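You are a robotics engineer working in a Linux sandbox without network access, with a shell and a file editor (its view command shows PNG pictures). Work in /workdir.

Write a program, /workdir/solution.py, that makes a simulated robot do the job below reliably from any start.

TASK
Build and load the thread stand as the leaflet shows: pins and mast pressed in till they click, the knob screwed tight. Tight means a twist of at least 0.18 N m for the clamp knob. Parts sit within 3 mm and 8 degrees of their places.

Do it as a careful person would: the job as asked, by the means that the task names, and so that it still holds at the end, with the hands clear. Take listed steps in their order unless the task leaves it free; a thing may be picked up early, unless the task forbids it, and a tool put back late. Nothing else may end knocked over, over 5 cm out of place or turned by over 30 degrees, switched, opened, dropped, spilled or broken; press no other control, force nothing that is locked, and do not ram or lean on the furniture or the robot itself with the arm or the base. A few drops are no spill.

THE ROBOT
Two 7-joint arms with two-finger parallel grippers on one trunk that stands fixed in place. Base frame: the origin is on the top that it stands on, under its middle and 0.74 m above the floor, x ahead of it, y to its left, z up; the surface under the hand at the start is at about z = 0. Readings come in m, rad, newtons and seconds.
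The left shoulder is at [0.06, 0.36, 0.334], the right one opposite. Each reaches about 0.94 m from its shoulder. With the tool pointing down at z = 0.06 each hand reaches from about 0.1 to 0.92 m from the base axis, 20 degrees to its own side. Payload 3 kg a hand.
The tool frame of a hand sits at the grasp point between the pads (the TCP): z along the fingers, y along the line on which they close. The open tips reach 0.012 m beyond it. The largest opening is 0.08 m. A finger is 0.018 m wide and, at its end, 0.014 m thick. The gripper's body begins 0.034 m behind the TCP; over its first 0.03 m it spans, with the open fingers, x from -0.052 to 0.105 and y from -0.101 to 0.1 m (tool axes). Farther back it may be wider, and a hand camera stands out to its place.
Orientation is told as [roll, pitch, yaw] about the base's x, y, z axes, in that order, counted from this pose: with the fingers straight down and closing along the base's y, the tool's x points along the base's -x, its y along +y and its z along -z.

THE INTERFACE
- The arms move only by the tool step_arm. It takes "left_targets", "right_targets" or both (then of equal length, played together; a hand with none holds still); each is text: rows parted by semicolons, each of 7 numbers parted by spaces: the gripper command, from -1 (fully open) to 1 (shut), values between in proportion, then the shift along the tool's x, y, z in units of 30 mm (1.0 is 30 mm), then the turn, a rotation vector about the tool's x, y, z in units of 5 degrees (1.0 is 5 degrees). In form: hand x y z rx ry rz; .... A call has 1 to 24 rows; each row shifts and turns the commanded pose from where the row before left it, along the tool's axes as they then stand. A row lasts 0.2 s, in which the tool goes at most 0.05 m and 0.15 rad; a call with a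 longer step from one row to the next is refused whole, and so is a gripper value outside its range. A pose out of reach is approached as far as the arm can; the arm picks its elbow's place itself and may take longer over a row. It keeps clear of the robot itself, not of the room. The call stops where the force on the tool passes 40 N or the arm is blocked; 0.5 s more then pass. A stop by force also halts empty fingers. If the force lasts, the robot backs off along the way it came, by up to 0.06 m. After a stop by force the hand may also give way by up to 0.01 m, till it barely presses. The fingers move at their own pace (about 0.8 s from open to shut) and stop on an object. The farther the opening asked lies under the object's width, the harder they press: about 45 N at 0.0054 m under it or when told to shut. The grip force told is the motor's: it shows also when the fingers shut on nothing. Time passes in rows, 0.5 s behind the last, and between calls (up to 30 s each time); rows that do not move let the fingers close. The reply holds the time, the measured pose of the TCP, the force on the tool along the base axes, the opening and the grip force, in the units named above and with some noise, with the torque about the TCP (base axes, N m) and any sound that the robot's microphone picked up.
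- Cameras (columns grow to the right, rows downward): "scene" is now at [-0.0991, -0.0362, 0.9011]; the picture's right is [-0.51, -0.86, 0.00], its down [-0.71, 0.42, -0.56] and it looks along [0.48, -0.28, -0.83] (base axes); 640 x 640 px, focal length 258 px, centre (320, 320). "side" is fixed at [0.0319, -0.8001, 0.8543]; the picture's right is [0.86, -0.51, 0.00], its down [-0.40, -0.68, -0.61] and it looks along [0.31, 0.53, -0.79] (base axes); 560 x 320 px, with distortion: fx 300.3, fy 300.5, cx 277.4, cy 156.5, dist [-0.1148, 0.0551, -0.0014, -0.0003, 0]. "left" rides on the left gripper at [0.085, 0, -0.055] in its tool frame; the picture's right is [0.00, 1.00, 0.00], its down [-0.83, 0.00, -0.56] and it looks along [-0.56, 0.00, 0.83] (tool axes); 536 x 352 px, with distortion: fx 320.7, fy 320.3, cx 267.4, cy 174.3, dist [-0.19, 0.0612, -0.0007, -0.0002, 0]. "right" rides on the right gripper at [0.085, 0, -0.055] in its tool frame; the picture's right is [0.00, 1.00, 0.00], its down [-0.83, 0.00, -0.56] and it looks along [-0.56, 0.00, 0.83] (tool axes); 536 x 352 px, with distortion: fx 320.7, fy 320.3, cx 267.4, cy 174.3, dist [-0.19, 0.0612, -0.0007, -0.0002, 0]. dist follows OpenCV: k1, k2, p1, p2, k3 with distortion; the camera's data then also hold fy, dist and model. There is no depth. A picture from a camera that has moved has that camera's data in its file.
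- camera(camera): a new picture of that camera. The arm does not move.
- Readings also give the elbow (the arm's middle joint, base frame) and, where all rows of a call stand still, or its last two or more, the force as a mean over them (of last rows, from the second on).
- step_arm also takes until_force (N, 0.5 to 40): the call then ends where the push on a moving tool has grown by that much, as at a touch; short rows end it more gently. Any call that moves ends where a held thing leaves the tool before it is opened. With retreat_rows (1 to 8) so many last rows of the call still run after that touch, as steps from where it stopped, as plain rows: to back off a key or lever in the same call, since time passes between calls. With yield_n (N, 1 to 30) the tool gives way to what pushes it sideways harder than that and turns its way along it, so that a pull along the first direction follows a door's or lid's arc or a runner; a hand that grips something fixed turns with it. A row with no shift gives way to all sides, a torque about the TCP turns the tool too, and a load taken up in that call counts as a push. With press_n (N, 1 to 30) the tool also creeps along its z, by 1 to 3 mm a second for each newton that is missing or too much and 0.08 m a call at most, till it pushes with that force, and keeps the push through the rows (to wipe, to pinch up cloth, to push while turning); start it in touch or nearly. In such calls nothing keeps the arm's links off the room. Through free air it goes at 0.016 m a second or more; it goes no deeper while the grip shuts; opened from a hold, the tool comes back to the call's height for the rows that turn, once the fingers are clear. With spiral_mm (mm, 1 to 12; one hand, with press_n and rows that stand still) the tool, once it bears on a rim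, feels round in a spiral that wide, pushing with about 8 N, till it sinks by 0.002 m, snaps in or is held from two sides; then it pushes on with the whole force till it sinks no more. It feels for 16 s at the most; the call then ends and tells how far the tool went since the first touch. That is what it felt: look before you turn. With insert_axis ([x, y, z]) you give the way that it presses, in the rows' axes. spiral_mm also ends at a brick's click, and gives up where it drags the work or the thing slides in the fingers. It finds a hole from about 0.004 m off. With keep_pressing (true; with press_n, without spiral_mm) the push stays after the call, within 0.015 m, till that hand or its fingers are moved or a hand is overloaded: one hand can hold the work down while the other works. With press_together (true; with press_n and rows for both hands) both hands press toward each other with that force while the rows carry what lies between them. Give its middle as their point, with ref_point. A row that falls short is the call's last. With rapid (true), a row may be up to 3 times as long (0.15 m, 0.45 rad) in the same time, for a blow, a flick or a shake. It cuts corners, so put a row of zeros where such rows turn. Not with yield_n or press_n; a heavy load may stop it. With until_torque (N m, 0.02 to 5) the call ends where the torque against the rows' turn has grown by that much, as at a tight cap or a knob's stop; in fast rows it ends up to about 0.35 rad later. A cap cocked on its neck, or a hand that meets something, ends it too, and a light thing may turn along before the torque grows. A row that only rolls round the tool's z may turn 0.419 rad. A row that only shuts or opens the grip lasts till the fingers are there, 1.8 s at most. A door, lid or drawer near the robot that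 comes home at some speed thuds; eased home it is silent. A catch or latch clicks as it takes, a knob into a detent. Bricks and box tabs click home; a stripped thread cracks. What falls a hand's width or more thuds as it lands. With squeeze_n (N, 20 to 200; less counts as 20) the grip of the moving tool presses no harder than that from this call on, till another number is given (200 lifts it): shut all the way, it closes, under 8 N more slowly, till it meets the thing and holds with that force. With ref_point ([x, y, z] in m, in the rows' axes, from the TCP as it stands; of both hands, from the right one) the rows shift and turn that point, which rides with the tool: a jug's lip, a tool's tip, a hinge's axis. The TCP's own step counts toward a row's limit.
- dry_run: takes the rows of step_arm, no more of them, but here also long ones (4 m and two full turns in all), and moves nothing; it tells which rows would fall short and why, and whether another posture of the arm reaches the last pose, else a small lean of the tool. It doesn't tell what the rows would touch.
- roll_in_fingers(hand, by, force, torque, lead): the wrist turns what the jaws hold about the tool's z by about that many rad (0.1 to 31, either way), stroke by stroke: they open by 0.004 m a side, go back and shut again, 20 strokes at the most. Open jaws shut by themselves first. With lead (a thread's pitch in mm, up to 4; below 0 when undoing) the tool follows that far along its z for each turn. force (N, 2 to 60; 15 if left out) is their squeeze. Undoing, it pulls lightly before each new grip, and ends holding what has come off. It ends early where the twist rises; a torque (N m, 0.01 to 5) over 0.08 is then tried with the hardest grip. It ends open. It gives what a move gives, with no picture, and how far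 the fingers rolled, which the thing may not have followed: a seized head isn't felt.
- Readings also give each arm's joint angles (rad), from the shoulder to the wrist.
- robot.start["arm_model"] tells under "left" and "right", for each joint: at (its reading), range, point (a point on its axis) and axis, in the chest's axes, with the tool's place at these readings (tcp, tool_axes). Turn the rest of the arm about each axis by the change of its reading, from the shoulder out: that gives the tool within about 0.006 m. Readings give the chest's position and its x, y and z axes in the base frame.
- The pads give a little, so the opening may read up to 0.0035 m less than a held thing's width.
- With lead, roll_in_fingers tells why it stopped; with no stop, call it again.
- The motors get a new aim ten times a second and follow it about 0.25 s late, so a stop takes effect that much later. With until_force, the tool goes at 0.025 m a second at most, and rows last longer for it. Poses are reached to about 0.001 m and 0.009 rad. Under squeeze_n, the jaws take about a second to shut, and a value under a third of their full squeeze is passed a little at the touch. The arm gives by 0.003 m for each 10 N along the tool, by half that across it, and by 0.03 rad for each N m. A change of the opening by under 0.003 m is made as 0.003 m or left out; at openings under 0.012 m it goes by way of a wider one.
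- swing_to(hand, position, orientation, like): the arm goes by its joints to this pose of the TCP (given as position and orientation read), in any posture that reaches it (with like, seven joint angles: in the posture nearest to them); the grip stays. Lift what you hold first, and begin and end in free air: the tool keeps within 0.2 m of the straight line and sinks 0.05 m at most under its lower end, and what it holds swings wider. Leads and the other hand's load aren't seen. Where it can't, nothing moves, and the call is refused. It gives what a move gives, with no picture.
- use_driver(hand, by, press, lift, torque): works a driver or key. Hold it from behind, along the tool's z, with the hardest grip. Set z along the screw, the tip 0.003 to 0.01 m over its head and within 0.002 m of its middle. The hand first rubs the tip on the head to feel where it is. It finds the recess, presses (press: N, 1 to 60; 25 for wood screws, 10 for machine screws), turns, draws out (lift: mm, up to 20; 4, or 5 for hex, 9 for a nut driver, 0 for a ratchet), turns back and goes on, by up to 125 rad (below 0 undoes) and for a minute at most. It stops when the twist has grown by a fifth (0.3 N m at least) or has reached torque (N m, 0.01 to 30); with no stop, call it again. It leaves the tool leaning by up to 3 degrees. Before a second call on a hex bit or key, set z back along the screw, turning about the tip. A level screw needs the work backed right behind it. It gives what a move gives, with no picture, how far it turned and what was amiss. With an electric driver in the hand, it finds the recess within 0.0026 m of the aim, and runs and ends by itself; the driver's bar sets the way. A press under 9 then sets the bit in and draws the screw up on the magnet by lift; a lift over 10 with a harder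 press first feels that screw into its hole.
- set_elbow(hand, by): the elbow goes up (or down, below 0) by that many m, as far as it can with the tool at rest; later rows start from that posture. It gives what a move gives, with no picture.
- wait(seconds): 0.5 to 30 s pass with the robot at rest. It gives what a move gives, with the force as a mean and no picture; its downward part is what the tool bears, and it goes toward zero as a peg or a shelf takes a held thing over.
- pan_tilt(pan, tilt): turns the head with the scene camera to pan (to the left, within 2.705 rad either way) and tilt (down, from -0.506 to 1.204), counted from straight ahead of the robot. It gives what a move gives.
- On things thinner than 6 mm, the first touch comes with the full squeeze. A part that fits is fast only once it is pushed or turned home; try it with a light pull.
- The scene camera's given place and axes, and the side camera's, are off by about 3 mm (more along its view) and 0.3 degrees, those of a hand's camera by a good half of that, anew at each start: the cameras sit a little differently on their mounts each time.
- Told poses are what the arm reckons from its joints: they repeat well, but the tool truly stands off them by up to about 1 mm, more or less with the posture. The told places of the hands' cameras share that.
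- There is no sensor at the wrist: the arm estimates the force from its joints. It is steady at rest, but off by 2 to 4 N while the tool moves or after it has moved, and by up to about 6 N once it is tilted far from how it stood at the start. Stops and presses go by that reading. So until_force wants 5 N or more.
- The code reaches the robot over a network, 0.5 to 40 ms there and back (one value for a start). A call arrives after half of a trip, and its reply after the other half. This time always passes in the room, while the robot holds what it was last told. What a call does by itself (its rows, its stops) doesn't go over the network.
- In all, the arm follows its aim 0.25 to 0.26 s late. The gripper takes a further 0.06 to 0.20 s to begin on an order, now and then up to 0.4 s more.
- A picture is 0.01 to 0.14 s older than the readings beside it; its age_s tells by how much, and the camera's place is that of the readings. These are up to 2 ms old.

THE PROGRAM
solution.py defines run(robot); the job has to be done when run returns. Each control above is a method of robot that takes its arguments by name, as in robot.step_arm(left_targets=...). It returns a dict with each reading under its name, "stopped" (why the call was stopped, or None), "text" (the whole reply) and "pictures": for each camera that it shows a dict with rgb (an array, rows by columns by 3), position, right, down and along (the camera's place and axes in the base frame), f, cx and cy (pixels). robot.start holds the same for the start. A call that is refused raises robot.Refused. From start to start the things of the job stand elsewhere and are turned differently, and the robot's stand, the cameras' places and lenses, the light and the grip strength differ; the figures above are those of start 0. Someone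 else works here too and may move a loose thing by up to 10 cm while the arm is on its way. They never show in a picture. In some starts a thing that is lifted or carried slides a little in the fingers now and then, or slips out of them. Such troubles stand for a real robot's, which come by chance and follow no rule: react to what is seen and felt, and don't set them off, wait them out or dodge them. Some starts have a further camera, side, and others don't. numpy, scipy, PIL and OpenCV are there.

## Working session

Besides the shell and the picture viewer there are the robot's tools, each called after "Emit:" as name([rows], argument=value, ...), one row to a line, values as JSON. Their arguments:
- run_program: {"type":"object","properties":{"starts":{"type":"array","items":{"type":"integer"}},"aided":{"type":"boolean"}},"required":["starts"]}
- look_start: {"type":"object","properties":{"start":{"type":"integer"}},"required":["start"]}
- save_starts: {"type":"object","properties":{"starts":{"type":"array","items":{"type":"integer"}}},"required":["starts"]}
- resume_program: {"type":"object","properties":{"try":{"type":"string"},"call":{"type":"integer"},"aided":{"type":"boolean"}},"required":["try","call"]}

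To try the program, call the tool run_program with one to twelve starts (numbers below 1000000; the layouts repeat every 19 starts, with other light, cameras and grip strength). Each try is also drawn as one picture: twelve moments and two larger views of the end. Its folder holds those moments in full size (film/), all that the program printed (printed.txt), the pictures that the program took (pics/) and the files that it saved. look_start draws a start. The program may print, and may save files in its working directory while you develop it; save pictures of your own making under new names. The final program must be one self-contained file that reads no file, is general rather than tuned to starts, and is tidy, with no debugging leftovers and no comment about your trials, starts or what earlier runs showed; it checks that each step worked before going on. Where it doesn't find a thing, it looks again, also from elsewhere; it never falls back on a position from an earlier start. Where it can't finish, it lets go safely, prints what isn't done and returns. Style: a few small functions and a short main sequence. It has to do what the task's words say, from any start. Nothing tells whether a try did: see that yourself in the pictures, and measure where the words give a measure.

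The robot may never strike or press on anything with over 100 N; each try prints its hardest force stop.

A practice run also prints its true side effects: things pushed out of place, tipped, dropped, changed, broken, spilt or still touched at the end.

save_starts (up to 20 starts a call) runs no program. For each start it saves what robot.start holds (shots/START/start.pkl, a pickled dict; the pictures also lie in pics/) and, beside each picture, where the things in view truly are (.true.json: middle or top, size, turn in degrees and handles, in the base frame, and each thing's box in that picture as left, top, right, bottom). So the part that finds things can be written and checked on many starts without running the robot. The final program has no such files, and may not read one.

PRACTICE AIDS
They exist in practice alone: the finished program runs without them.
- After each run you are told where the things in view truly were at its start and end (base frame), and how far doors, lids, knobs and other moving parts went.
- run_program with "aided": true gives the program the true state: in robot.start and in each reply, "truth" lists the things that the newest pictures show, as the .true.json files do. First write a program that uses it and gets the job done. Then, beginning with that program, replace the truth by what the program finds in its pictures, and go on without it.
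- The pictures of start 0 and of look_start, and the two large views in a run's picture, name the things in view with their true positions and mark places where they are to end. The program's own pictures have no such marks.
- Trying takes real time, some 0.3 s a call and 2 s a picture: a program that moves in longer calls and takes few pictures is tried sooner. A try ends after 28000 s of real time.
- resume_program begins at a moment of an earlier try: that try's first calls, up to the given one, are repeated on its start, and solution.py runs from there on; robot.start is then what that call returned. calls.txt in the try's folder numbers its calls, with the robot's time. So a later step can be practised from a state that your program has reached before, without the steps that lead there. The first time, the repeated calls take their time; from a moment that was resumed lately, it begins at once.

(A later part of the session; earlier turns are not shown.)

Emit:
run_program(starts=[100,101,102,103,104,105], aided=true)

```text
start 100: the program ran to its end; ended at 436 s after 268 calls; force stops 0; side effects: none; picture: runs/012_start100/film.png
truly, at the start (base frame, m): thread stand base middle [0.262, 0.005, 0.019], turned -92.0 degrees; cone holder middle [0.235, 0.236, 0.019], turned -90.0 degrees; red thread cone middle [0.325, 0.324, 0.052], turned -90.0 degrees; cone holder middle [0.325, 0.236, 0.019], turned -90.0 degrees; cream thread cone middle [0.415, 0.324, 0.052], turned -90.0 degrees; cone holder middle [0.395, 0.073, 0.015], turned 130.0 degrees; blue thread cone middle [0.235, 0.324, 0.052], turned -90.0 degrees; thread guide middle [0.303, -0.351, 0.013], turned 6.0 degrees; spool pin middle [0.23, -0.205, 0.05], turned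 -90.0 degrees; spool pin middle [0.29, -0.205, 0.05], turned -90.0 degrees; spool pin middle [0.35, -0.205, 0.05], turned -90.0 degrees; guide mast middle [0.42, -0.205, 0.115], turned -90.0 degrees; clamp knob middle [0.43, -0.295, 0.013], turned -90.0 degrees; thread stand leaflet middle [0.591, -0.055, 0.133], turned -90.0 degrees; cone tray middle [0.325, 0.28, 0.006], turned -90.0 degrees; pin tray middle [0.325, -0.25, 0.013], turned -90.0 degrees
truly, at the end (base frame, m): thread stand base middle [0.262, 0.005, 0.019], turned -92.0 degrees; cone holder middle [0.24, -0.079, 0.039], turned -103.0 degrees; red thread cone middle [0.245, 0.09, 0.077], turned -92.0 degrees; cone holder middle [0.239, -0.035, 0.027], turned -93.0 degrees; cream thread cone middle [0.241, 0.011, 0.063], turned -147.0 degrees; cone holder middle [0.245, 0.09, 0.039], turned 149.0 degrees; blue thread cone middle [0.239, -0.08, 0.077], turned 46.0 degrees; thread guide middle [0.303, -0.35, 0.013], turned 6.0 degrees; spool pin middle [0.239, -0.036, 0.058], turned -143.0 degrees; spool pin middle [0.245, 0.09, 0.058], turned -62.0 degrees; spool pin middle [0.24, -0.079, 0.058], turned -39.0 degrees; guide mast middle [0.305, 0.003, 0.123], turned -92.0 degrees; clamp knob middle [0.305, 0.003, 0.239], turned 13.0 degrees; thread stand leaflet middle [0.591, -0.055, 0.133], turned -90.0 degrees; pin tray middle [0.325, -0.25, 0.013], turned -90.0 degrees; yellow t-shirt middle [0.509, 0.54, 0.002], its own corners (two of the hem, then the upper outer ends) [[0.326, 0.675, 0.002], [0.327, 0.406, 0.005], [0.596, 0.331, 0.003], [0.596, 0.749, 0.003]], the middle of its top edge [0.67, 0.54, 0.002], 100% lying open
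over rel [-0.0001, 0.0006, -0.0001] tilt 0 w 0.0292 
[  172] down -0.0008
[  174] done [0.0, 0.001, -0.028] 0
[  174] == holder 1 right cost 0.4906 pick [1.15, 0.65, 0.03, -0.37, 0.0, 0.0] put [1.06, 0.37, 0.07, -0.31, 0.0, 0.0]
[  181] grip 0.0285 37.4
[  182] up rel [0.0001, 0.0002, -0.0012] tilt 0 w 0.0285 
[  185] over rel [-0.0004, 0.0007, -0.0012] tilt 0 w 0.0285 
[  196] down -0.0007
[  199] done [0.0, -0.001, -0.04] 0
[  207] == holder 2 left cost 1.3312 pick [-0.77, 0.33, 0.03, 0.51, 0.0, 0.6] put [-1.22, 0.59, 0.07, 0.66, 0.0, 0.6]
[  217] grip 0.029 38.4
[  218] up rel [0.0001, 0.0002, -0.0002] tilt 0 w 0.029 
[  223] over rel [-0.0001, -0.0003, -0.0009] tilt 0 w 0.029 
[  230] down -0.0006
[  232] done [0.0, 0.0, -0.028] 0
[  241] == cone 0 right cost 0.2557 pick [1.2, 0.73, 0.08, 0.11, 0.0, 0.0] put [1.18, 0.49, 0.1, 0.09, 0.0, 0.0]
[  259] grip 0.0442 17.8
[  260] up rel [0.0013, -0.0001, 0.0005] tilt 0 w 0.0442 
[  264] over rel [0.0006, -0.0007, -0.0] tilt 0 w 0.0442 
[  272] down 0.0004
[  274] done [0.001, -0.0007, 0.0] 0
[  282] == cone 1 left cost 0.0035 pick [-0.1, 0.36, 0.08, 0.1, 0.0, 0.0] put [-1.1, 0.4, 0.1, 0.02, 0.0, 0.0]
[  292] grip 0.0446 17.9
[  293] up rel [-0.0005, -0.0002, -0.0] tilt 0 w 0.0446 
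[  297] over rel [0.0, -0.0001, -0.0004] tilt 0 w 0.0446 
[  305] down -0.0038
[  307] done [-0.0, 0.0023, -0.014] 7
[  315] == cone 2 right cost 0.7334 pick [1.2, 0.71, 0.08, -2.25, 0.0, 0.4] put [1.19, 0.38, 0.1, 0.08, -0.0, 0.4]
[  333] grip 0.0435 17.9
[  334] up rel [0.001, -0.0004, 0.0008] tilt 0 w 0.0435 
[  341] over rel [-0.0024, 0.0001, 0.0047] tilt 1 w 0.0421 
[  349] down 0.0054
[  366] spiral [0.0006, 0.0013, 0.0052]
[  370] done [0.001, -0.0008, 0.0] 0
[  378] == mast 0 left cost 0.0174 pick [-1.0, 0.67, 0.19, 0.22, 0.0, 0.0] put [-0.97, 0.43, 0.2, 0.15, 0.0, 0.0]
[  393] grip 0.0099 37.9
[  394] up rel [-0.0, -0.0009, -0.0001] tilt 0 w 0.0099 
[  398] over rel [0.0008, -0.0006, -0.0001] tilt 0 w 0.0099 
[  404] down 0.0009
[  407] step_arm ['heard: snap']
[  407] press 17 [0.0004, -0.0004, -0.0002]
[  410] done [0.0005, -0.0005, 0.0] 0
[  410] RETRY guide 0 no grasp for guide (0 options)
[  415] == knob 0 right cost 1.4698 pick [0.17, 0.38, 0.02, -0.96, 0.0, 0.0] put [0.98, 0.44, 0.25, 0.04, 0.0, 0.0]
[  424] grip 0.0292 38.0
[  425] up rel [-0.0002, 0.0003, -0.0003] tilt 0 w 0.0292 
[  431] over rel [0.0006, -0.0002, -0.0006] tilt 0 w 0.0292 
[  433] down -0.0004
[  436] done [0.0, 0.0, 0.0] 0
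[  436] real 518.2939

start 101: the program ran to its end; ended at 428 s after 282 calls; force stops 0; side effects: none; picture: runs/012_start101/film.png
truly, at the start (base frame, m): thread stand base middle [0.256, 0.02, 0.019], turned 5.0 degrees; cone holder middle [0.231, 0.196, 0.019], turned 83.0 degrees; red thread cone middle [0.325, 0.274, 0.052], turned -90.0 degrees; cone holder middle [0.308, 0.194, 0.019], turned -13.0 degrees; cream thread cone middle [0.415, 0.274, 0.052], turned -90.0 degrees; cone holder middle [0.415, 0.186, 0.019], turned -90.0 degrees; blue thread cone middle [0.235, 0.274, 0.052], turned -90.0 degrees; thread guide middle [0.289, -0.331, 0.019], turned 178.0 degrees; spool pin middle [0.232, -0.256, 0.05], turned -92.0 degrees; spool pin middle [0.292, -0.258, 0.05], turned -92.0 degrees; spool pin middle [0.352, -0.261, 0.05], turned -92.0 degrees; guide mast middle [0.421, -0.263, 0.115], turned -92.0 degrees; clamp knob middle [0.428, -0.353, 0.013], turned -92.0 degrees; thread stand leaflet middle [0.583, -0.056, 0.133], turned -91.0 degrees; cone tray middle [0.325, 0.23, 0.006], turned -90.0 degrees; yellow t-shirt middle [0.509, 0.49, 0.002], its own corners (two of the hem, then the upper outer ends) [[0.326, 0.625, 0.002], [0.327, 0.356, 0.005], [0.596, 0.281, 0.003], [0.596, 0.699, 0.003]], the middle of its top edge [0.67, 0.49, 0.002], 100% lying open
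truly, at the end (base frame, m): thread stand base middle [0.256, 0.021, 0.019], turned 5.0 degrees; cone holder middle [0.229, 0.196, 0.019], turned 77.0 degrees; red thread cone middle [0.174, -0.008, 0.077], turned 156.0 degrees; cone holder middle [0.257, 0.0, 0.039], turned 31.0 degrees; cream thread cone middle [0.257, 0.0, 0.077], turned -160.0 degrees; cone holder middle [0.173, -0.006, 0.039], turned -66.0 degrees; blue thread cone middle [0.342, 0.006, 0.06], turned -25.0 degrees; thread guide middle [0.289, -0.331, 0.019], turned 178.0 degrees; spool pin middle [0.257, 0.0, 0.058], turned 155.0 degrees; spool pin middle [0.173, -0.006, 0.058], turned -133.0 degrees; spool pin middle [0.342, 0.007, 0.058], turned 50.0 degrees; guide mast middle [0.252, 0.064, 0.123], turned 5.0 degrees; clamp knob middle [0.252, 0.064, 0.239], turned 20.0 degrees; cone tray middle [0.325, 0.23, 0.006], turned -90.0 degrees; thread stand leaflet middle [0.583, -0.056, 0.133], turned -91.0 degrees; yellow t-shirt middle [0.509, 0.49, 0.002], its own corners (two of the hem, then the upper outer ends) [[0.326, 0.625, 0.002], [0.327, 0.356, 0.005], [0.596, 0.281, 0.003], [0.596, 0.699, 0.003]], the middle of its top edge [0.67, 0.49, 0.002], 100% lying open
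1.7742 pick [-0.87, 0.31, 0.03, 0.48, 0.0, 0.4] put [-0.95, 0.53, 0.07, 0.51, 0.0, 0.4]
[  241] grip 0.029 42.2
[  242] step_arm ['stopped in row 3 (left hand): the held thing left the tool; the commanded pose is now the measured one']
[  242] up rel [-0.0152, -0.0011, 0.0382] tilt 0 w 0.0 stopped in row 3 (left hand): the held thing left the tool; the commanded pose is now the measured one
[  245] DROP {'name': 'cone holder', 'centre': [0.229, 0.196, 0.019], 'size': [0.056, 0.053, 0.03], 'yaw': 77.0, 'tilt': 0, 'foot_top_z': [0.004, 0.034]} tool [0.2303, 0.1958, 0.067]
[  246] RETRY holder 2 dropped
[  252] == cone 0 right cost 0.2616 pick [1.24, 0.68, 0.08, 0.86, -0.0, 0.2] put [1.22, 0.41, 0.1, -1.13, -0.0, 0.2]
[  269] grip 0.044 19.8
[  270] up rel [0.0012, 0.0004, -0.0004] tilt 0 w 0.044 
[  276] over rel [-0.0004, -0.0001, -0.0003] tilt 0 w 0.044 
[  285] down -0.0006
[  288] done [0.0008, 0.0003, -0.0] 0
[  296] == cone 1 left cost 0.0131 pick [-0.24, 0.37, 0.08, -0.02, 0.0, 0.0] put [-1.07, 0.41, 0.1, -0.41, 0.0, 0.0]
[  311] grip 0.044 19.9
[  312] up rel [-0.0009, -0.0006, -0.0003] tilt 1 w 0.044 
[  316] over rel [-0.0003, -0.0005, 0.0005] tilt 1 w 0.044 
[  324] down 0.0004
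[  327] done [-0.0008, -0.0001, -0.0] 0
[  335] == cone 2 right cost 0.3006 pick [1.24, 0.67, 0.08, -2.03, 0.0, 0.2] put [0.93, 0.5, 0.1, -0.58, 0.0, 0.2]
[  350] grip 0.0452 20.4
[  352] up rel [0.0006, 0.0003, -0.0004] tilt 0 w 0.0452 
[  355] over rel [0.0006, -0.0003, -0.0001] tilt 0 w 0.0452 
[  363] down -0.0035
[  365] done [-0.0005, -0.0005, -0.017] 0
[  365] == mast 0 right cost 0.0537 pick [0.26, 0.37, 0.19, 0.49, 0.0, 0.0] put [1.14, 0.46, 0.2, 1.3, 0.0, 0.0]
[  375] grip 0.01 42.5
[  377] up rel [-0.0004, -0.0007, -0.0005] tilt 0 w 0.01 
[  381] over rel [0.0, 0.001, -0.0002] tilt 1 w 0.01 
[  390] down 0.0008
[  393] step_arm ['heard: snap']
[  393] press 17 [0.0001, 0.0016, -0.0004]
[  396] done [-0.0003, 0.0017, -0.0] 0
[  405] dry left left hand would fall short: row 12 (row 12: the arm is stretched; short by 0.01 m and 0.0 rad; another posture of the arm reaches the last pose)
[  405] RETRY guide 0 no grasp for guide (1 options)
[  405] == knob 0 right cost 1.5106 pick [0.02, 0.37, 0.02, -0.84, 0.0, 0.0] put [1.15, 0.47, 0.25, -0.01, 0.0, 0.0]
[  415] grip 0.029 42.2
[  416] up rel [-0.0003, -0.0003, -0.0001] tilt 0 w 0.029 
[  421] over rel [0.0002, -0.0005, -0.0004] tilt 1 w 0.029 
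[  426] down 0.0001
[  428] done [0.0, 0.0, -0.0] 0
[  428] real 460.6929

start 102: the program ran to its end; ended at 408 s after 270 calls; force stops 0; side effects: none; picture: runs/012_start102/film.png
truly, at the start (base frame, m): thread stand base middle [0.251, 0.06, 0.019], turned -102.0 degrees; cone holder middle [0.235, 0.286, 0.019], turned -90.0 degrees; red thread cone middle [0.259, 0.378, 0.052], turned -89.0 degrees; cone holder middle [0.307, 0.297, 0.019], turned -90.0 degrees; cream thread cone middle [0.415, 0.374, 0.052], turned -90.0 degrees; cone holder middle [0.416, 0.143, 0.015], turned -135.0 degrees; blue thread cone middle [0.409, 0.289, 0.052], turned -91.0 degrees; thread guide middle [0.274, -0.248, 0.017], turned -19.0 degrees; spool pin middle [0.23, -0.155, 0.05], turned -90.0 degrees; spool pin middle [0.29, -0.155, 0.05], turned -90.0 degrees; spool pin middle [0.35, -0.155, 0.05], turned -90.0 degrees; guide mast middle [0.42, -0.155, 0.115], turned -90.0 degrees; clamp knob middle [0.43, -0.245, 0.013], turned -90.0 degrees; thread stand leaflet middle [0.589, 0.029, 0.133], turned -91.0 degrees; cone tray middle [0.325, 0.33, 0.006], turned -90.0 degrees; pin tray middle [0.325, -0.2, 0.013], turned -90.0 degrees
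truly, at the end (base frame, m): thread stand base middle [0.251, 0.06, 0.019], turned -102.0 degrees; cone holder middle [0.213, -0.018, 0.039], turned -102.0 degrees; red thread cone middle [0.246, 0.153, 0.063], turned -87.0 degrees; cone holder middle [0.231, 0.064, 0.039], turned 19.0 degrees; cream thread cone middle [0.23, 0.064, 0.077], turned -147.0 degrees; cone holder middle [0.265, 0.107, 0.027], turned 169.0 degrees; blue thread cone middle [0.214, -0.019, 0.077], turned -147.0 degrees; thread guide middle [0.264, 0.057, 0.218], turned -102.0 degrees; spool pin middle [0.232, 0.064, 0.058], turned -148.0 degrees; spool pin middle [0.265, 0.108, 0.058], turned -50.0 degrees; spool pin middle [0.213, -0.018, 0.059], turned -54.0 degrees; guide mast middle [0.293, 0.051, 0.123], turned -102.0 degrees; clamp knob middle [0.293, 0.051, 0.239], turned 6.0 degrees; thread stand leaflet middle [0.589, 0.029, 0.133], turned -91.0 degrees; yellow t-shirt middle [0.509, 0.59, 0.002], its own corners (two of the hem, then the upper outer ends) [[0.326, 0.725, 0.002], [0.327, 0.456, 0.005], [0.596, 0.381, 0.003], [0.596, 0.799, 0.003]], the middle of its top edge [0.67, 0.59, 0.002], 100% lying open; pin tray middle [0.325, -0.2, 0.013], turned -90.0 degrees
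38, -0.0, -0.4] put [0.94, 0.34, 0.07, 0.42, -0.0, -0.4]
[  217] grip 0.0294 30.0
[  218] up rel [-0.0005, -0.0002, -0.0006] tilt 0 w 0.0294 
[  221] over rel [0.0005, 0.0001, -0.0003] tilt 0 w 0.0294 
[  227] down 0.0009
[  229] done [0.0, 0.001, -0.028] 0
[  229] == cone 0 right cost 0.7468 pick [1.25, 0.7, 0.08, -0.18, -0.0, -0.4] put [1.11, 0.48, 0.1, -0.01, 0.0, -0.4]
[  241] grip 0.0453 17.5
[  242] up rel [-0.0003, 0.0001, -0.0005] tilt 0 w 0.0453 
[  246] over rel [0.0, -0.0004, 0.0003] tilt 0 w 0.0453 
[  252] down -0.0028
[  254] done [-0.0021, 0.0055, -0.014] 7
[  262] == cone 1 left cost 0.0028 pick [0.04, 0.36, 0.08, -0.04, 0.0, 0.0] put [-1.05, 0.34, 0.1, 0.05, 0.0, 0.0]
[  273] grip 0.0447 17.9
[  274] up rel [-0.0005, 0.0002, -0.0002] tilt 0 w 0.0447 
[  278] over rel [0.0004, -0.0001, -0.0002] tilt 0 w 0.0447 
[  287] down 0.0003
[  289] done [-0.0005, -0.0004, -0.0] 0
[  289] == cone 2 left cost 0.0044 pick [-0.2, 0.36, 0.08, -0.08, 0.0, 0.0] put [-1.19, 0.41, 0.1, -0.07, 0.0, 0.0]
[  299] grip 0.0444 17.4
[  300] up rel [0.0002, 0.0003, -0.0003] tilt 0 w 0.0444 
[  304] over rel [-0.0004, 0.0, -0.0007] tilt 0 w 0.0444 
[  312] down -0.0005
[  314] done [0.0012, -0.0002, -0.0] 0
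[  314] == mast 0 left cost 0.0073 pick [-0.96, 0.63, 0.19, 0.18, 0.0, 0.0] put [-0.93, 0.39, 0.2, -0.07, 0.0, 0.0]
[  323] grip 0.0099 29.8
[  324] up rel [0.0004, -0.0004, 0.0009] tilt 0 w 0.0099 
[  327] over rel [0.0003, 0.0011, 0.0008] tilt 0 w 0.0099 
[  331] down 0.0265
[  350] step_arm ['the left tool went since the first touch: [0.0, 0.0, -0.0253]', 'stopped in row 5 (left hand): it sank and bears again, or is held from two sides; the commanded pose is now the measured one']
[  350] spiral [0.0009, 0.0, 0.0014]
[  354] step_arm ['heard: snap']
[  354] press 17 [0.0006, -0.001, 0.0001]
[  356] done [0.0004, -0.0002, -0.0] 0
[  356] == guide 0 left cost 0.2137 pick [-1.06, 0.71, 0.02, 1.51, 0.0, 0.45] put [-1.13, 0.48, 0.22, 0.14, 0.0, 0.45]
[  365] grip 0.0216 29.9
[  366] up rel [-0.0004, 0.0, -0.0004] tilt 5 w 0.0216 
[  371] over rel [-0.0006, 0.0, 0.0] tilt 4 w 0.0216 
[  375] down 0.0118
[  377] done [0.0003, -0.0002, 0.0] 0
[  382] == knob 0 right cost 1.4739 pick [0.3, 0.39, 0.02, -1.09, 0.0, 0.0] put [1.06, 0.47, 0.25, 0.04, 0.0, 0.0]
[  393] grip 0.0291 30.3
[  394] up rel [0.0005, 0.0003, 0.0003] tilt 0 w 0.0291 
[  401] over rel [0.0006, 0.0002, -0.0004] tilt 0 w 0.0285 
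[  405] down -0.0001
[  408] done [0.0, 0.0, -0.0] 0
[  408] real 495.1599

start 103: the program ran to its end; ended at 365 s after 228 calls; force stops 0; side effects: none; picture: runs/012_start103/film.png
truly, at the start (base frame, m): thread stand base middle [0.229, 0.004, 0.019], turned -147.0 degrees; cone holder middle [0.221, 0.249, 0.019], turned 6.0 degrees; red thread cone middle [0.325, 0.324, 0.052], turned -90.0 degrees; cone holder middle [0.325, 0.236, 0.019], turned -90.0 degrees; cream thread cone middle [0.415, 0.324, 0.052], turned -90.0 degrees; cone holder middle [0.429, 0.103, 0.015], turned -112.0 degrees; blue thread cone middle [0.235, 0.324, 0.052], turned -90.0 degrees; thread guide middle [0.226, -0.298, 0.016], turned 12.0 degrees; spool pin middle [0.23, -0.205, 0.05], turned -90.0 degrees; spool pin middle [0.29, -0.205, 0.05], turned -90.0 degrees; spool pin middle [0.35, -0.205, 0.05], turned -90.0 degrees; guide mast middle [0.42, -0.205, 0.115], turned -90.0 degrees; clamp knob middle [0.43, -0.295, 0.013], turned -90.0 degrees; cone tray middle [0.325, 0.28, 0.006], turned -90.0 degrees; thread stand leaflet middle [0.582, -0.002, 0.133], turned -90.0 degrees; yellow t-shirt middle [0.509, 0.54, 0.002], its own corners (two of the hem, then the upper outer ends) [[0.326, 0.675, 0.002], [0.327, 0.406, 0.005], [0.596, 0.331, 0.003], [0.596, 0.749, 0.003]], the middle of its top edge [0.67, 0.54, 0.002], 100% lying open
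truly, at the end (base frame, m): thread stand base middle [0.229, 0.004, 0.019], turned -147.0 degrees; cone holder middle [0.221, 0.249, 0.019], turned 6.0 degrees; red thread cone middle [0.29, 0.066, 0.107], turned -104.0 degrees; cone holder middle [0.291, 0.067, 0.069], turned -75.0 degrees; cream thread cone middle [0.218, 0.022, 0.06], turned 123.0 degrees; cone holder middle [0.289, 0.067, 0.039], turned 169.0 degrees; blue thread cone middle [0.146, -0.025, 0.06], turned -57.0 degrees; thread guide middle [0.226, -0.298, 0.016], turned 12.0 degrees; spool pin middle [0.23, -0.205, 0.05], turned -87.0 degrees; spool pin middle [0.29, 0.067, 0.058], turned -52.0 degrees; spool pin middle [0.35, -0.205, 0.05], turned -90.0 degrees; guide mast middle [0.253, -0.032, 0.123], turned -147.0 degrees; clamp knob middle [0.253, -0.032, 0.239], turned 18.0 degrees; pin tray middle [0.325, -0.25, 0.013], turned -90.0 degrees; thread stand leaflet middle [0.582, -0.002, 0.133], turned -90.0 degrees; yellow t-shirt middle [0.509, 0.54, 0.002], its own corners (two of the hem, then the upper outer ends) [[0.326, 0.675, 0.002], [0.327, 0.406, 0.005], [0.596, 0.331, 0.003], [0.596, 0.749, 0.003]], the middle of its top edge [0.67, 0.54, 0.002], 100% lying open
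he left arm did not get there (out of reach)
[  116] == holder 0 left cost 0.0329 pick [-0.61, 0.45, 0.02, 1.01, 0.0, 0.0] put [-0.91, 0.37, 0.07, -0.09, 0.0, 0.0]
[  127] grip 0.0298 35.1
[  128] up rel [0.0001, -0.0001, 0.0005] tilt 0 w 0.0298 
[  131] over rel [0.0005, 0.0002, 0.0009] tilt 1 w 0.0298 
[  137] down -0.0006
[  140] done [0.0, 0.0, -0.028] 0
[  147] == holder 1 right cost 0.7394 pick [1.15, 0.65, 0.03, -0.37, 0.0, 0.0] put [1.08, 0.48, 0.07, 0.02, 0.0, 0.0]
[  160] grip 0.0282 35.2
[  161] up rel [-0.0002, 0.0005, 0.0005] tilt 0 w 0.0282 
[  164] over rel [0.0005, -0.0001, 0.0011] tilt 0 w 0.0282 
[  170] down 0.0028
[  172] done [0.001, 0.0, 0.002] 0
[  172] RETRY holder 2 no grasp for holder (2 options)
[  172] == cone 0 right cost 0.2524 pick [1.2, 0.73, 0.08, 0.11, 0.0, 0.0] put [1.08, 0.49, 0.1, 0.02, 0.0, 0.0]
[  184] grip 0.0442 20.4
[  185] up rel [0.0004, 0.0, -0.0007] tilt 0 w 0.0442 
[  189] over rel [0.0008, 0.0004, -0.001] tilt 0 w 0.0442 
[  196] down 0.0293
[  213] spiral [0.0007, 0.0001, 0.0289]
[  216] done [0.0012, -0.0019, 0.03] 0
[  224] == cone 1 left cost 0.0459 pick [-0.1, 0.36, 0.08, 0.1, 0.0, 0.0] put [-1.14, 0.37, 0.1, -1.43, 0.0, 0.0]
[  234] grip 0.0445 21.0
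[  235] up rel [0.0008, -0.0004, -0.0001] tilt 0 w 0.0445 
[  242] over rel [0.0007, 0.0006, -0.0003] tilt 0 w 0.0445 
[  247] down -0.0038
[  250] done [0.0004, 0.0004, -0.017] 0
[  259] == cone 2 right cost 0.7264 pick [1.23, 0.65, 0.08, 0.08, -0.0, -0.4] put [1.08, 0.34, 0.1, 0.8, -0.0, -0.4]
[  276] grip 0.0445 20.2
[  277] up rel [-0.0003, 0.0001, 0.0002] tilt 0 w 0.0445 
[  280] over rel [-0.0004, -0.0003, -0.0002] tilt 0 w 0.0445 
[  288] down -0.0035
[  290] done [-0.0003, -0.0003, -0.017] 0
[  299] == mast 0 left cost 0.033 pick [-1.0, 0.67, 0.19, 0.22, 0.0, 0.0] put [-1.11, 0.44, 0.2, -0.67, 0.0, 0.0]
[  312] grip 0.0099 35.5
[  313] up rel [-0.0006, 0.0007, 0.0001] tilt 0 w 0.0099 
[  316] over rel [-0.0005, 0.0003, 0.0] tilt 0 w 0.0099 
[  322] down 0.0012
[  325] step_arm ['heard: snap']
[  325] press 17 [0.0009, -0.001, 0.0001]
[  328] done [0.0009, -0.0004, -0.0] 0
[  328] RETRY guide 0 no grasp for guide (0 options)
[  337] == knob 0 right cost 1.4706 pick [0.17, 0.38, 0.02, -0.96, 0.0, 0.0] put [1.04, 0.38, 0.25, 0.06, 0.0, 0.0]
[  350] grip 0.0291 35.1
[  352] up rel [0.0002, -0.0005, -0.0008] tilt 0 w 0.0291 
[  358] over rel [0.0, 0.0002, -0.0005] tilt 0 w 0.0291 
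[  362] down -0.0003
[  365] done [0.0, 0.0, -0.0] 0
[  365] real 426.3464

start 104: the program ran to its end; ended at 402 s after 258 calls; force stops 0; side effects: none; picture: runs/012_start104/film.png
truly, at the start (base frame, m): thread stand base middle [0.25, -0.172, 0.019], turned 172.0 degrees; cone holder middle [0.235, -0.014, 0.019], turned -90.0 degrees; red thread cone middle [0.325, 0.074, 0.052], turned -90.0 degrees; cone holder middle [0.325, -0.014, 0.019], turned -90.0 degrees; cream thread cone middle [0.415, 0.074, 0.052], turned -90.0 degrees; cone holder middle [0.415, -0.014, 0.019], turned -90.0 degrees; blue thread cone middle [0.214, 0.08, 0.052], turned 35.0 degrees; thread guide middle [0.205, -0.58, 0.02], turned -13.0 degrees; spool pin middle [0.235, -0.476, 0.05], turned -97.0 degrees; spool pin middle [0.294, -0.484, 0.05], turned -97.0 degrees; spool pin middle [0.354, -0.491, 0.05], turned -97.0 degrees; guide mast middle [0.423, -0.5, 0.115], turned -97.0 degrees; clamp knob middle [0.422, -0.591, 0.013], turned -97.0 degrees; thread stand leaflet middle [0.603, -0.314, 0.133], turned -91.0 degrees; pin tray middle [0.324, -0.533, 0.013], turned -97.0 degrees; cone tray middle [0.325, 0.03, 0.006], turned -90.0 degrees
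truly, at the end (base frame, m): thread stand base middle [0.25, -0.172, 0.019], turned 172.0 degrees; cone holder middle [0.169, -0.141, 0.039], turned 141.0 degrees; red thread cone middle [0.338, -0.163, 0.06], turned -128.0 degrees; cone holder middle [0.252, -0.153, 0.039], turned -23.0 degrees; cream thread cone middle [0.254, -0.152, 0.107], turned -129.0 degrees; cone holder middle [0.254, -0.152, 0.069], turned -133.0 degrees; blue thread cone middle [0.169, -0.14, 0.077], turned 127.0 degrees; thread guide middle [0.205, -0.58, 0.02], turned -13.0 degrees; spool pin middle [0.169, -0.141, 0.059], turned 26.0 degrees; spool pin middle [0.295, -0.483, 0.05], turned -101.0 degrees; spool pin middle [0.253, -0.153, 0.058], turned 86.0 degrees; guide mast middle [0.244, -0.215, 0.123], turned 172.0 degrees; clamp knob middle [0.422, -0.59, 0.013], turned -97.0 degrees; cone tray middle [0.325, 0.03, 0.006], turned -90.0 degrees; thread stand leaflet middle [0.603, -0.314, 0.133], turned -91.0 degrees; pin tray middle [0.323, -0.533, 0.013], turned -97.0 degrees
  151] done [0.0003, -0.0006, 0.001] 1
[  160] == holder 0 left cost 0.47 pick [-1.12, 0.48, 0.03, -0.45, 0.0, 0.4] put [-1.21, 0.63, 0.07, 0.81, 0.0, 0.4]
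[  177] grip 0.0295 41.3
[  178] up rel [0.0002, -0.0004, -0.001] tilt 0 w 0.0295 
[  182] over rel [-0.0003, -0.0002, -0.0] tilt 0 w 0.0295 
[  187] down 0.0018
[  190] done [0.0, 0.001, -0.028] 0
[  190] == holder 1 left cost 1.0559 pick [-0.81, 0.6, 0.03, 0.81, 0.0, 0.4] put [-1.24, 0.63, 0.07, 0.58, -0.0, 0.4]
[  201] grip 0.0292 42.2
[  202] up rel [0.0004, -0.0002, 0.0003] tilt 0 w 0.0292 
[  204] over rel [0.0005, 0.0002, 0.0009] tilt 0 w 0.0292 
[  215] down 0.0022
[  218] done [0.001, 0.001, 0.002] 0
[  226] == holder 2 right cost 1.6439 pick [1.18, 0.31, 0.03, 1.96, 0.0, 0.4] put [1.25, 0.32, 0.07, -0.35, 0.0, 0.4]
[  245] grip 0.0292 42.4
[  246] up rel [0.0011, -0.0002, 0.0004] tilt 0 w 0.0292 
[  251] over rel [0.0006, 0.0, 0.0007] tilt 0 w 0.0292 
[  257] down 0.0015
[  259] done [0.0, -0.001, -0.028] 0
[  259] == cone 0 right cost 0.0094 pick [1.02, 0.51, 0.08, 0.29, 0.0, 0.0] put [0.62, 0.34, 0.1, 0.03, 0.0, 0.0]
[  272] grip 0.0443 19.8
[  274] up rel [-0.0004, -0.0002, -0.0001] tilt 0 w 0.0443 
[  276] over rel [-0.0003, 0.0004, -0.0003] tilt 0 w 0.0443 
[  282] down -0.0043
[  284] done [0.0009, 0.0, -0.017] 0
[  290] == cone 1 left cost 0.0104 pick [-0.68, 0.46, 0.08, -0.11, 0.0, 0.0] put [-1.21, 0.55, 0.1, -0.24, 0.0, 0.0]
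[  306] grip 0.0432 20.0
[  307] up rel [-0.0001, 0.0004, -0.0003] tilt 0 w 0.0432 
[  310] over rel [-0.0003, 0.0002, -0.0007] tilt 0 w 0.0432 
[  316] down 0.0297
[  333] spiral [0.0004, -0.0006, 0.0283]
[  336] done [0.0011, -0.0008, 0.03] 0
[  345] == cone 2 right cost 1.0542 pick [1.11, 0.52, 0.08, -1.55, -0.0, 0.4] put [1.31, 0.31, 0.1, -0.14, 0.0, 0.4]
[  357] grip 0.0454 20.1
[  358] up rel [0.0002, 0.0, 0.0002] tilt 0 w 0.0454 
[  362] over rel [0.0003, 0.0007, 0.0001] tilt 0 w 0.0454 
[  369] down 0.0001
[  372] done [0.0003, -0.0006, 0.0] 0
[  372] == mast 0 right cost 1.2834 pick [-0.21, 0.38, 0.19, 0.87, -0.0, 0.3] put [0.51, 0.28, 0.2, -1.43, -0.0, 0.3]
[  381] grip 0.0101 42.1
[  382] up rel [-0.0007, 0.0008, -0.0007] tilt 0 w 0.0101 
[  387] over rel [0.0002, 0.0003, -0.0005] tilt 0 w 0.0101 
[  396] down 0.001
[  399] step_arm ['heard: snap']
[  399] press 17 [0.0005, -0.001, -0.0005]
[  402] done [-0.0001, -0.0009, 0.0] 0
[  402] RETRY guide 0 no grasp for guide (0 options)
[  402] RETRY knob 0 no grasp for knob (0 options)
[  402] real 481.3357

start 105: the program ran to its end; ended at 410 s after 274 calls; force stops 0; side effects: none; picture: runs/012_start105/film.png
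truly, at the start (base frame, m): thread stand base middle [0.242, -0.043, 0.019], turned -98.0 degrees; cone holder middle [0.235, 0.186, 0.019], turned -90.0 degrees; red thread cone middle [0.325, 0.274, 0.052], turned -90.0 degrees; cone holder middle [0.325, 0.186, 0.019], turned -90.0 degrees; cream thread cone middle [0.415, 0.274, 0.052], turned -90.0 degrees; cone holder middle [0.395, -0.001, 0.015], turned -46.0 degrees; blue thread cone middle [0.235, 0.274, 0.052], turned -90.0 degrees; thread guide middle [0.29, -0.328, 0.019], turned -180.0 degrees; spool pin middle [0.23, -0.255, 0.05], turned -90.0 degrees; spool pin middle [0.29, -0.255, 0.05], turned -90.0 degrees; spool pin middle [0.35, -0.255, 0.05], turned -90.0 degrees; guide mast middle [0.42, -0.255, 0.115], turned -90.0 degrees; clamp knob middle [0.43, -0.345, 0.013], turned -90.0 degrees; thread stand leaflet middle [0.589, -0.112, 0.133], turned -90.0 degrees; cone tray middle [0.325, 0.23, 0.006], turned -90.0 degrees; pin tray middle [0.325, -0.3, 0.013], turned -90.0 degrees
truly, at the end (base frame, m): thread stand base middle [0.242, -0.043, 0.019], turned -98.0 degrees; cone holder middle [0.21, -0.124, 0.039], turned -85.0 degrees; red thread cone middle [0.233, 0.043, 0.077], turned -98.0 degrees; cone holder middle [0.222, -0.041, 0.039], turned -68.0 degrees; cream thread cone middle [0.222, -0.04, 0.077], turned -143.0 degrees; cone holder middle [0.234, 0.044, 0.039], turned -25.0 degrees; blue thread cone middle [0.209, -0.125, 0.077], turned -23.0 degrees; thread guide middle [0.29, -0.328, 0.019], turned 180.0 degrees; spool pin middle [0.222, -0.04, 0.058], turned 171.0 degrees; spool pin middle [0.234, 0.044, 0.058], turned -69.0 degrees; spool pin middle [0.21, -0.124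, 0.058], turned 83.0 degrees; guide mast middle [0.285, -0.049, 0.123], turned -98.0 degrees; clamp knob middle [0.285, -0.049, 0.239], turned 8.0 degrees; thread stand leaflet middle [0.589, -0.112, 0.133], turned -90.0 degrees; pin tray middle [0.325, -0.3, 0.013], turned -90.0 degrees; cone tray middle [0.325, 0.23, 0.006], turned -90.0 degrees
st 0.4822 pick [1.12, 0.61, 0.03, -0.33, 0.0, 0.0] put [1.1, 0.36, 0.07, 0.07, 0.0, 0.0]
[  202] grip 0.0285 41.4
[  203] up rel [0.0007, -0.0004, -0.0001] tilt 0 w 0.0285 
[  206] over rel [-0.0002, -0.0001, -0.0002] tilt 0 w 0.0285 
[  214] down -0.0006
[  216] done [0.0, -0.001, -0.028] 0
[  224] == holder 2 left cost 1.3284 pick [-0.87, 0.36, 0.03, 0.61, 0.0, 0.6] put [-1.21, 0.62, 0.07, 1.07, -0.0, 0.6]
[  237] grip 0.0291 40.7
[  238] up rel [-0.0001, 0.0001, -0.0007] tilt 1 w 0.0291 
[  242] over rel [0.0, -0.0004, -0.0007] tilt 0 w 0.0291 
[  249] down -0.0008
[  252] done [0.0, 0.0, -0.028] 0
[  260] == cone 0 right cost 0.0104 pick [1.17, 0.69, 0.08, 0.13, 0.0, 0.0] put [1.17, 0.44, 0.1, 0.0, 0.0, 0.0]
[  274] grip 0.0442 19.5
[  276] up rel [-0.0006, -0.0001, -0.0002] tilt 1 w 0.0442 
[  279] over rel [-0.0006, -0.0004, -0.0006] tilt 1 w 0.0442 
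[  285] down 0.0001
[  287] done [-0.0, -0.0011, -0.0] 0
[  296] == cone 1 left cost 0.0008 pick [-0.24, 0.37, 0.08, -0.02, 0.0, 0.0] put [-1.19, 0.43, 0.1, 0.0, 0.0, 0.0]
[  306] grip 0.0442 19.3
[  307] up rel [0.0002, 0.0002, 0.0] tilt 0 w 0.0442 
[  311] over rel [0.0002, 0.0004, -0.0006] tilt 0 w 0.0442 
[  320] down -0.0005
[  323] done [0.0008, 0.0001, -0.0] 0
[  330] dry right right hand would fall short: row 15, 16, 17, 18, 19, 20, 21, 22, 23, 24 (row 15: the arm would meet the other arm; short by 0.198 m and 0.0 rad; anoth
[  330] == cone 2 right cost 0.6571 pick [1.24, 0.65, 0.08, 0.59, 0.0, -0.2] put [0.96, 0.32, 0.1, 2.04, 0.0, -0.2]
[  346] grip 0.0448 18.9
[  347] up rel [-0.0002, -0.0004, 0.0002] tilt 0 w 0.0448 
[  351] over rel [-0.0007, 0.0005, -0.0001] tilt 0 w 0.0448 
[  359] down 0.0002
[  362] done [-0.0004, -0.0007, -0.0] 0
[  362] == mast 0 right cost 0.0241 pick [0.28, 0.38, 0.19, 0.5, 0.0, 0.0] put [0.95, 0.38, 0.2, -0.3, 0.0, 0.0]
[  370] grip 0.0099 41.2
[  371] up rel [-0.0007, -0.0001, 0.0005] tilt 0 w 0.0099 
[  374] over rel [-0.0004, -0.0, 0.0003] tilt 0 w 0.0099 
[  379] down 0.0017
[  382] step_arm ['heard: snap']
[  382] press 17 [0.0006, 0.0, 0.0003]
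[  385] done [0.0009, -0.0001, -0.0] 0
[  385] RETRY guide 0 no grasp for guide (0 options)
[  385] == knob 0 right cost 1.4659 pick [0.04, 0.37, 0.02, -0.83, 0.0, 0.0] put [0.94, 0.38, 0.25, -0.04, 0.0, 0.0]
[  395] grip 0.0291 41.4
[  396] up rel [0.0003, 0.0, 0.0003] tilt 0 w 0.0291 
[  402] over rel [0.0005, -0.0006, -0.0003] tilt 0 w 0.0291 
[  407] down -0.0001
[  410] done [0.0, 0.0, -0.0] 0
[  410] real 451.5918
```

```bash
cd /workdir && for s in 100 101 102 103 104 105; do echo "== $s"; grep -E "MOVED|DROP|RETRY|dry|held|refused" runs/012_start$s/printed.txt | cut -c1-260; done; du -sh runs; df -h /workdir | tail -1
```

```text
== 100
[  114] step_arm ['stopped in row 13 (left hand): the held thing left the tool; the commanded pose is now the measured one']
[  114] over rel [-0.0404, 0.0064, 0.0452] tilt 2 w 0.0 stopped in row 13 (left hand): the held thing left the tool; the commanded pose is now the measured one
[  117] DROP {'name': 'spool pin', 'centre': [0.239, -0.037, 0.058], 'size': [0.01, 0.01, 0.092], 'yaw': -146.0, 'tilt': 0, 'foot_top_z': [0.012, 0.104]} tool [0.2408, -0.0069, 0.1402]
[  118] RETRY pin 1 dropped
[  410] RETRY guide 0 no grasp for guide (0 options)
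== 101
[   68] dry left left hand would fall short: row 14, 15, 16, 17, 18, 19, 20, 21, 22, 23, 24 (row 14: the arm would meet the other arm; short by 0.009 m and 0.0 rad; an
[  242] step_arm ['stopped in row 3 (left hand): the held thing left the tool; the commanded pose is now the measured one']
[  242] up rel [-0.0152, -0.0011, 0.0382] tilt 0 w 0.0 stopped in row 3 (left hand): the held thing left the tool; the commanded pose is now the measured one
[  245] DROP {'name': 'cone holder', 'centre': [0.229, 0.196, 0.019], 'size': [0.056, 0.053, 0.03], 'yaw': 77.0, 'tilt': 0, 'foot_top_z': [0.004, 0.034]} tool [0.2303, 0.1958, 0.067]
[  246] RETRY holder 2 dropped
[  405] dry left left hand would fall short: row 12 (row 12: the arm is stretched; short by 0.01 m and 0.0 rad; another posture of the arm reaches the last pose)
[  405] RETRY guide 0 no grasp for guide (1 options)
== 102
[   87] step_arm ['heard: thud', 'stopped in row 15 (right hand): the held thing left the tool; the commanded pose is now the measured one']
[   87] over rel [0.019, -0.014, 0.112] tilt 1 w 0.0 stopped in row 15 (right hand): the held thing left the tool; the commanded pose is now the measured one
[   90] DROP {'name': 'spool pin', 'centre': [0.264, 0.107, 0.058], 'size': [0.01, 0.01, 0.092], 'yaw': -50.0, 'tilt': 1, 'foot_top_z': [0.012, 0.104]} tool [0.2487, 0.1465, 0.1942]
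[   91] RETRY pin 0 dropped
[  350] step_arm ['the left tool went since the first touch: [0.0, 0.0, -0.0253]', 'stopped in row 5 (left hand): it sank and bears again, or is held from two sides; the commanded pose is now the measured one']
== 103
[  108] step_arm ['stopped in row 3 (left hand): the held thing left the tool; the commanded pose is now the measured one']
[  108] up rel [-0.0083, 0.0003, 0.0399] tilt 0 w 0.0 stopped in row 3 (left hand): the held thing left the tool; the commanded pose is now the measured one
[  110] DROP {'name': 'spool pin', 'centre': [0.23, -0.205, 0.05], 'size': [0.01, 0.01, 0.092], 'yaw': -87.0, 'tilt': 0, 'foot_top_z': [0.004, 0.096]} tool [0.2294, -0.2054, 0.1206]
[  112] RETRY pin 1 the left arm did not get there (out of reach)
[  112] dry left left hand would fall short: row 1, 2, 3, 4, 5, 6, 7 (row 1: the arm would meet the other arm; short by 0.008 m and 0.209 rad; another posture of the a
[  116] RETRY pin 2 the left arm did not get there (out of reach)
[  172] RETRY holder 2 no grasp for holder (2 options)
[  328] RETRY guide 0 no grasp for guide (0 options)
== 104
[   80] step_arm ['stopped in row 3 (right hand): the held thing left the tool; the commanded pose is now the measured one']
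[   80] up rel [-0.0094, 0.0018, 0.0388] tilt 1 w 0.0 stopped in row 3 (right hand): the held thing left the tool; the commanded pose is now the measured one
[   82] DROP {'name': 'spool pin', 'centre': [0.295, -0.484, 0.05], 'size': [0.01, 0.01, 0.092], 'yaw': -101.0, 'tilt': 0, 'foot_top_z': [0.004, 0.096]} tool [0.2939, -0.4842, 0.12]
[   84] RETRY pin 0 dropped
[  113] step_arm ['the right tool went since the first touch: [0.0003, -0.0009, -0.0048]', 'heard: snap', 'stopped in row 5 (right hand): it sank and bears again, or is held from two sides; the commanded pose is now the measured one']
[  148] step_arm ['the right tool went since the first touch: [0.0005, -0.0005, -0.0045]', 'heard: snap', 'stopped in row 5 (right hand): it sank and bears again, or is held from two sides; the commanded pose is now the measured one']
[  402] RETRY guide 0 no grasp for guide (0 options)
[  402] RETRY knob 0 no grasp for knob (0 options)
== 105
[  100] dry left left hand would fall short: row 9, 10, 11, 12, 13, 14, 15, 16, 17, 18, 19, 20, 21, 22 (row 9: the arm would meet the other arm; short by 0.006 m and 0
[  330] dry right right hand would fall short: row 15, 16, 17, 18, 19, 20, 21, 22, 23, 24 (row 15: the arm would meet the other arm; short by 0.198 m and 0.0 rad; anoth
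[  385] RETRY guide 0 no grasp for guide (0 options)
340M	runs
/dev/vda        252G  1.8G   80G   3% /
```

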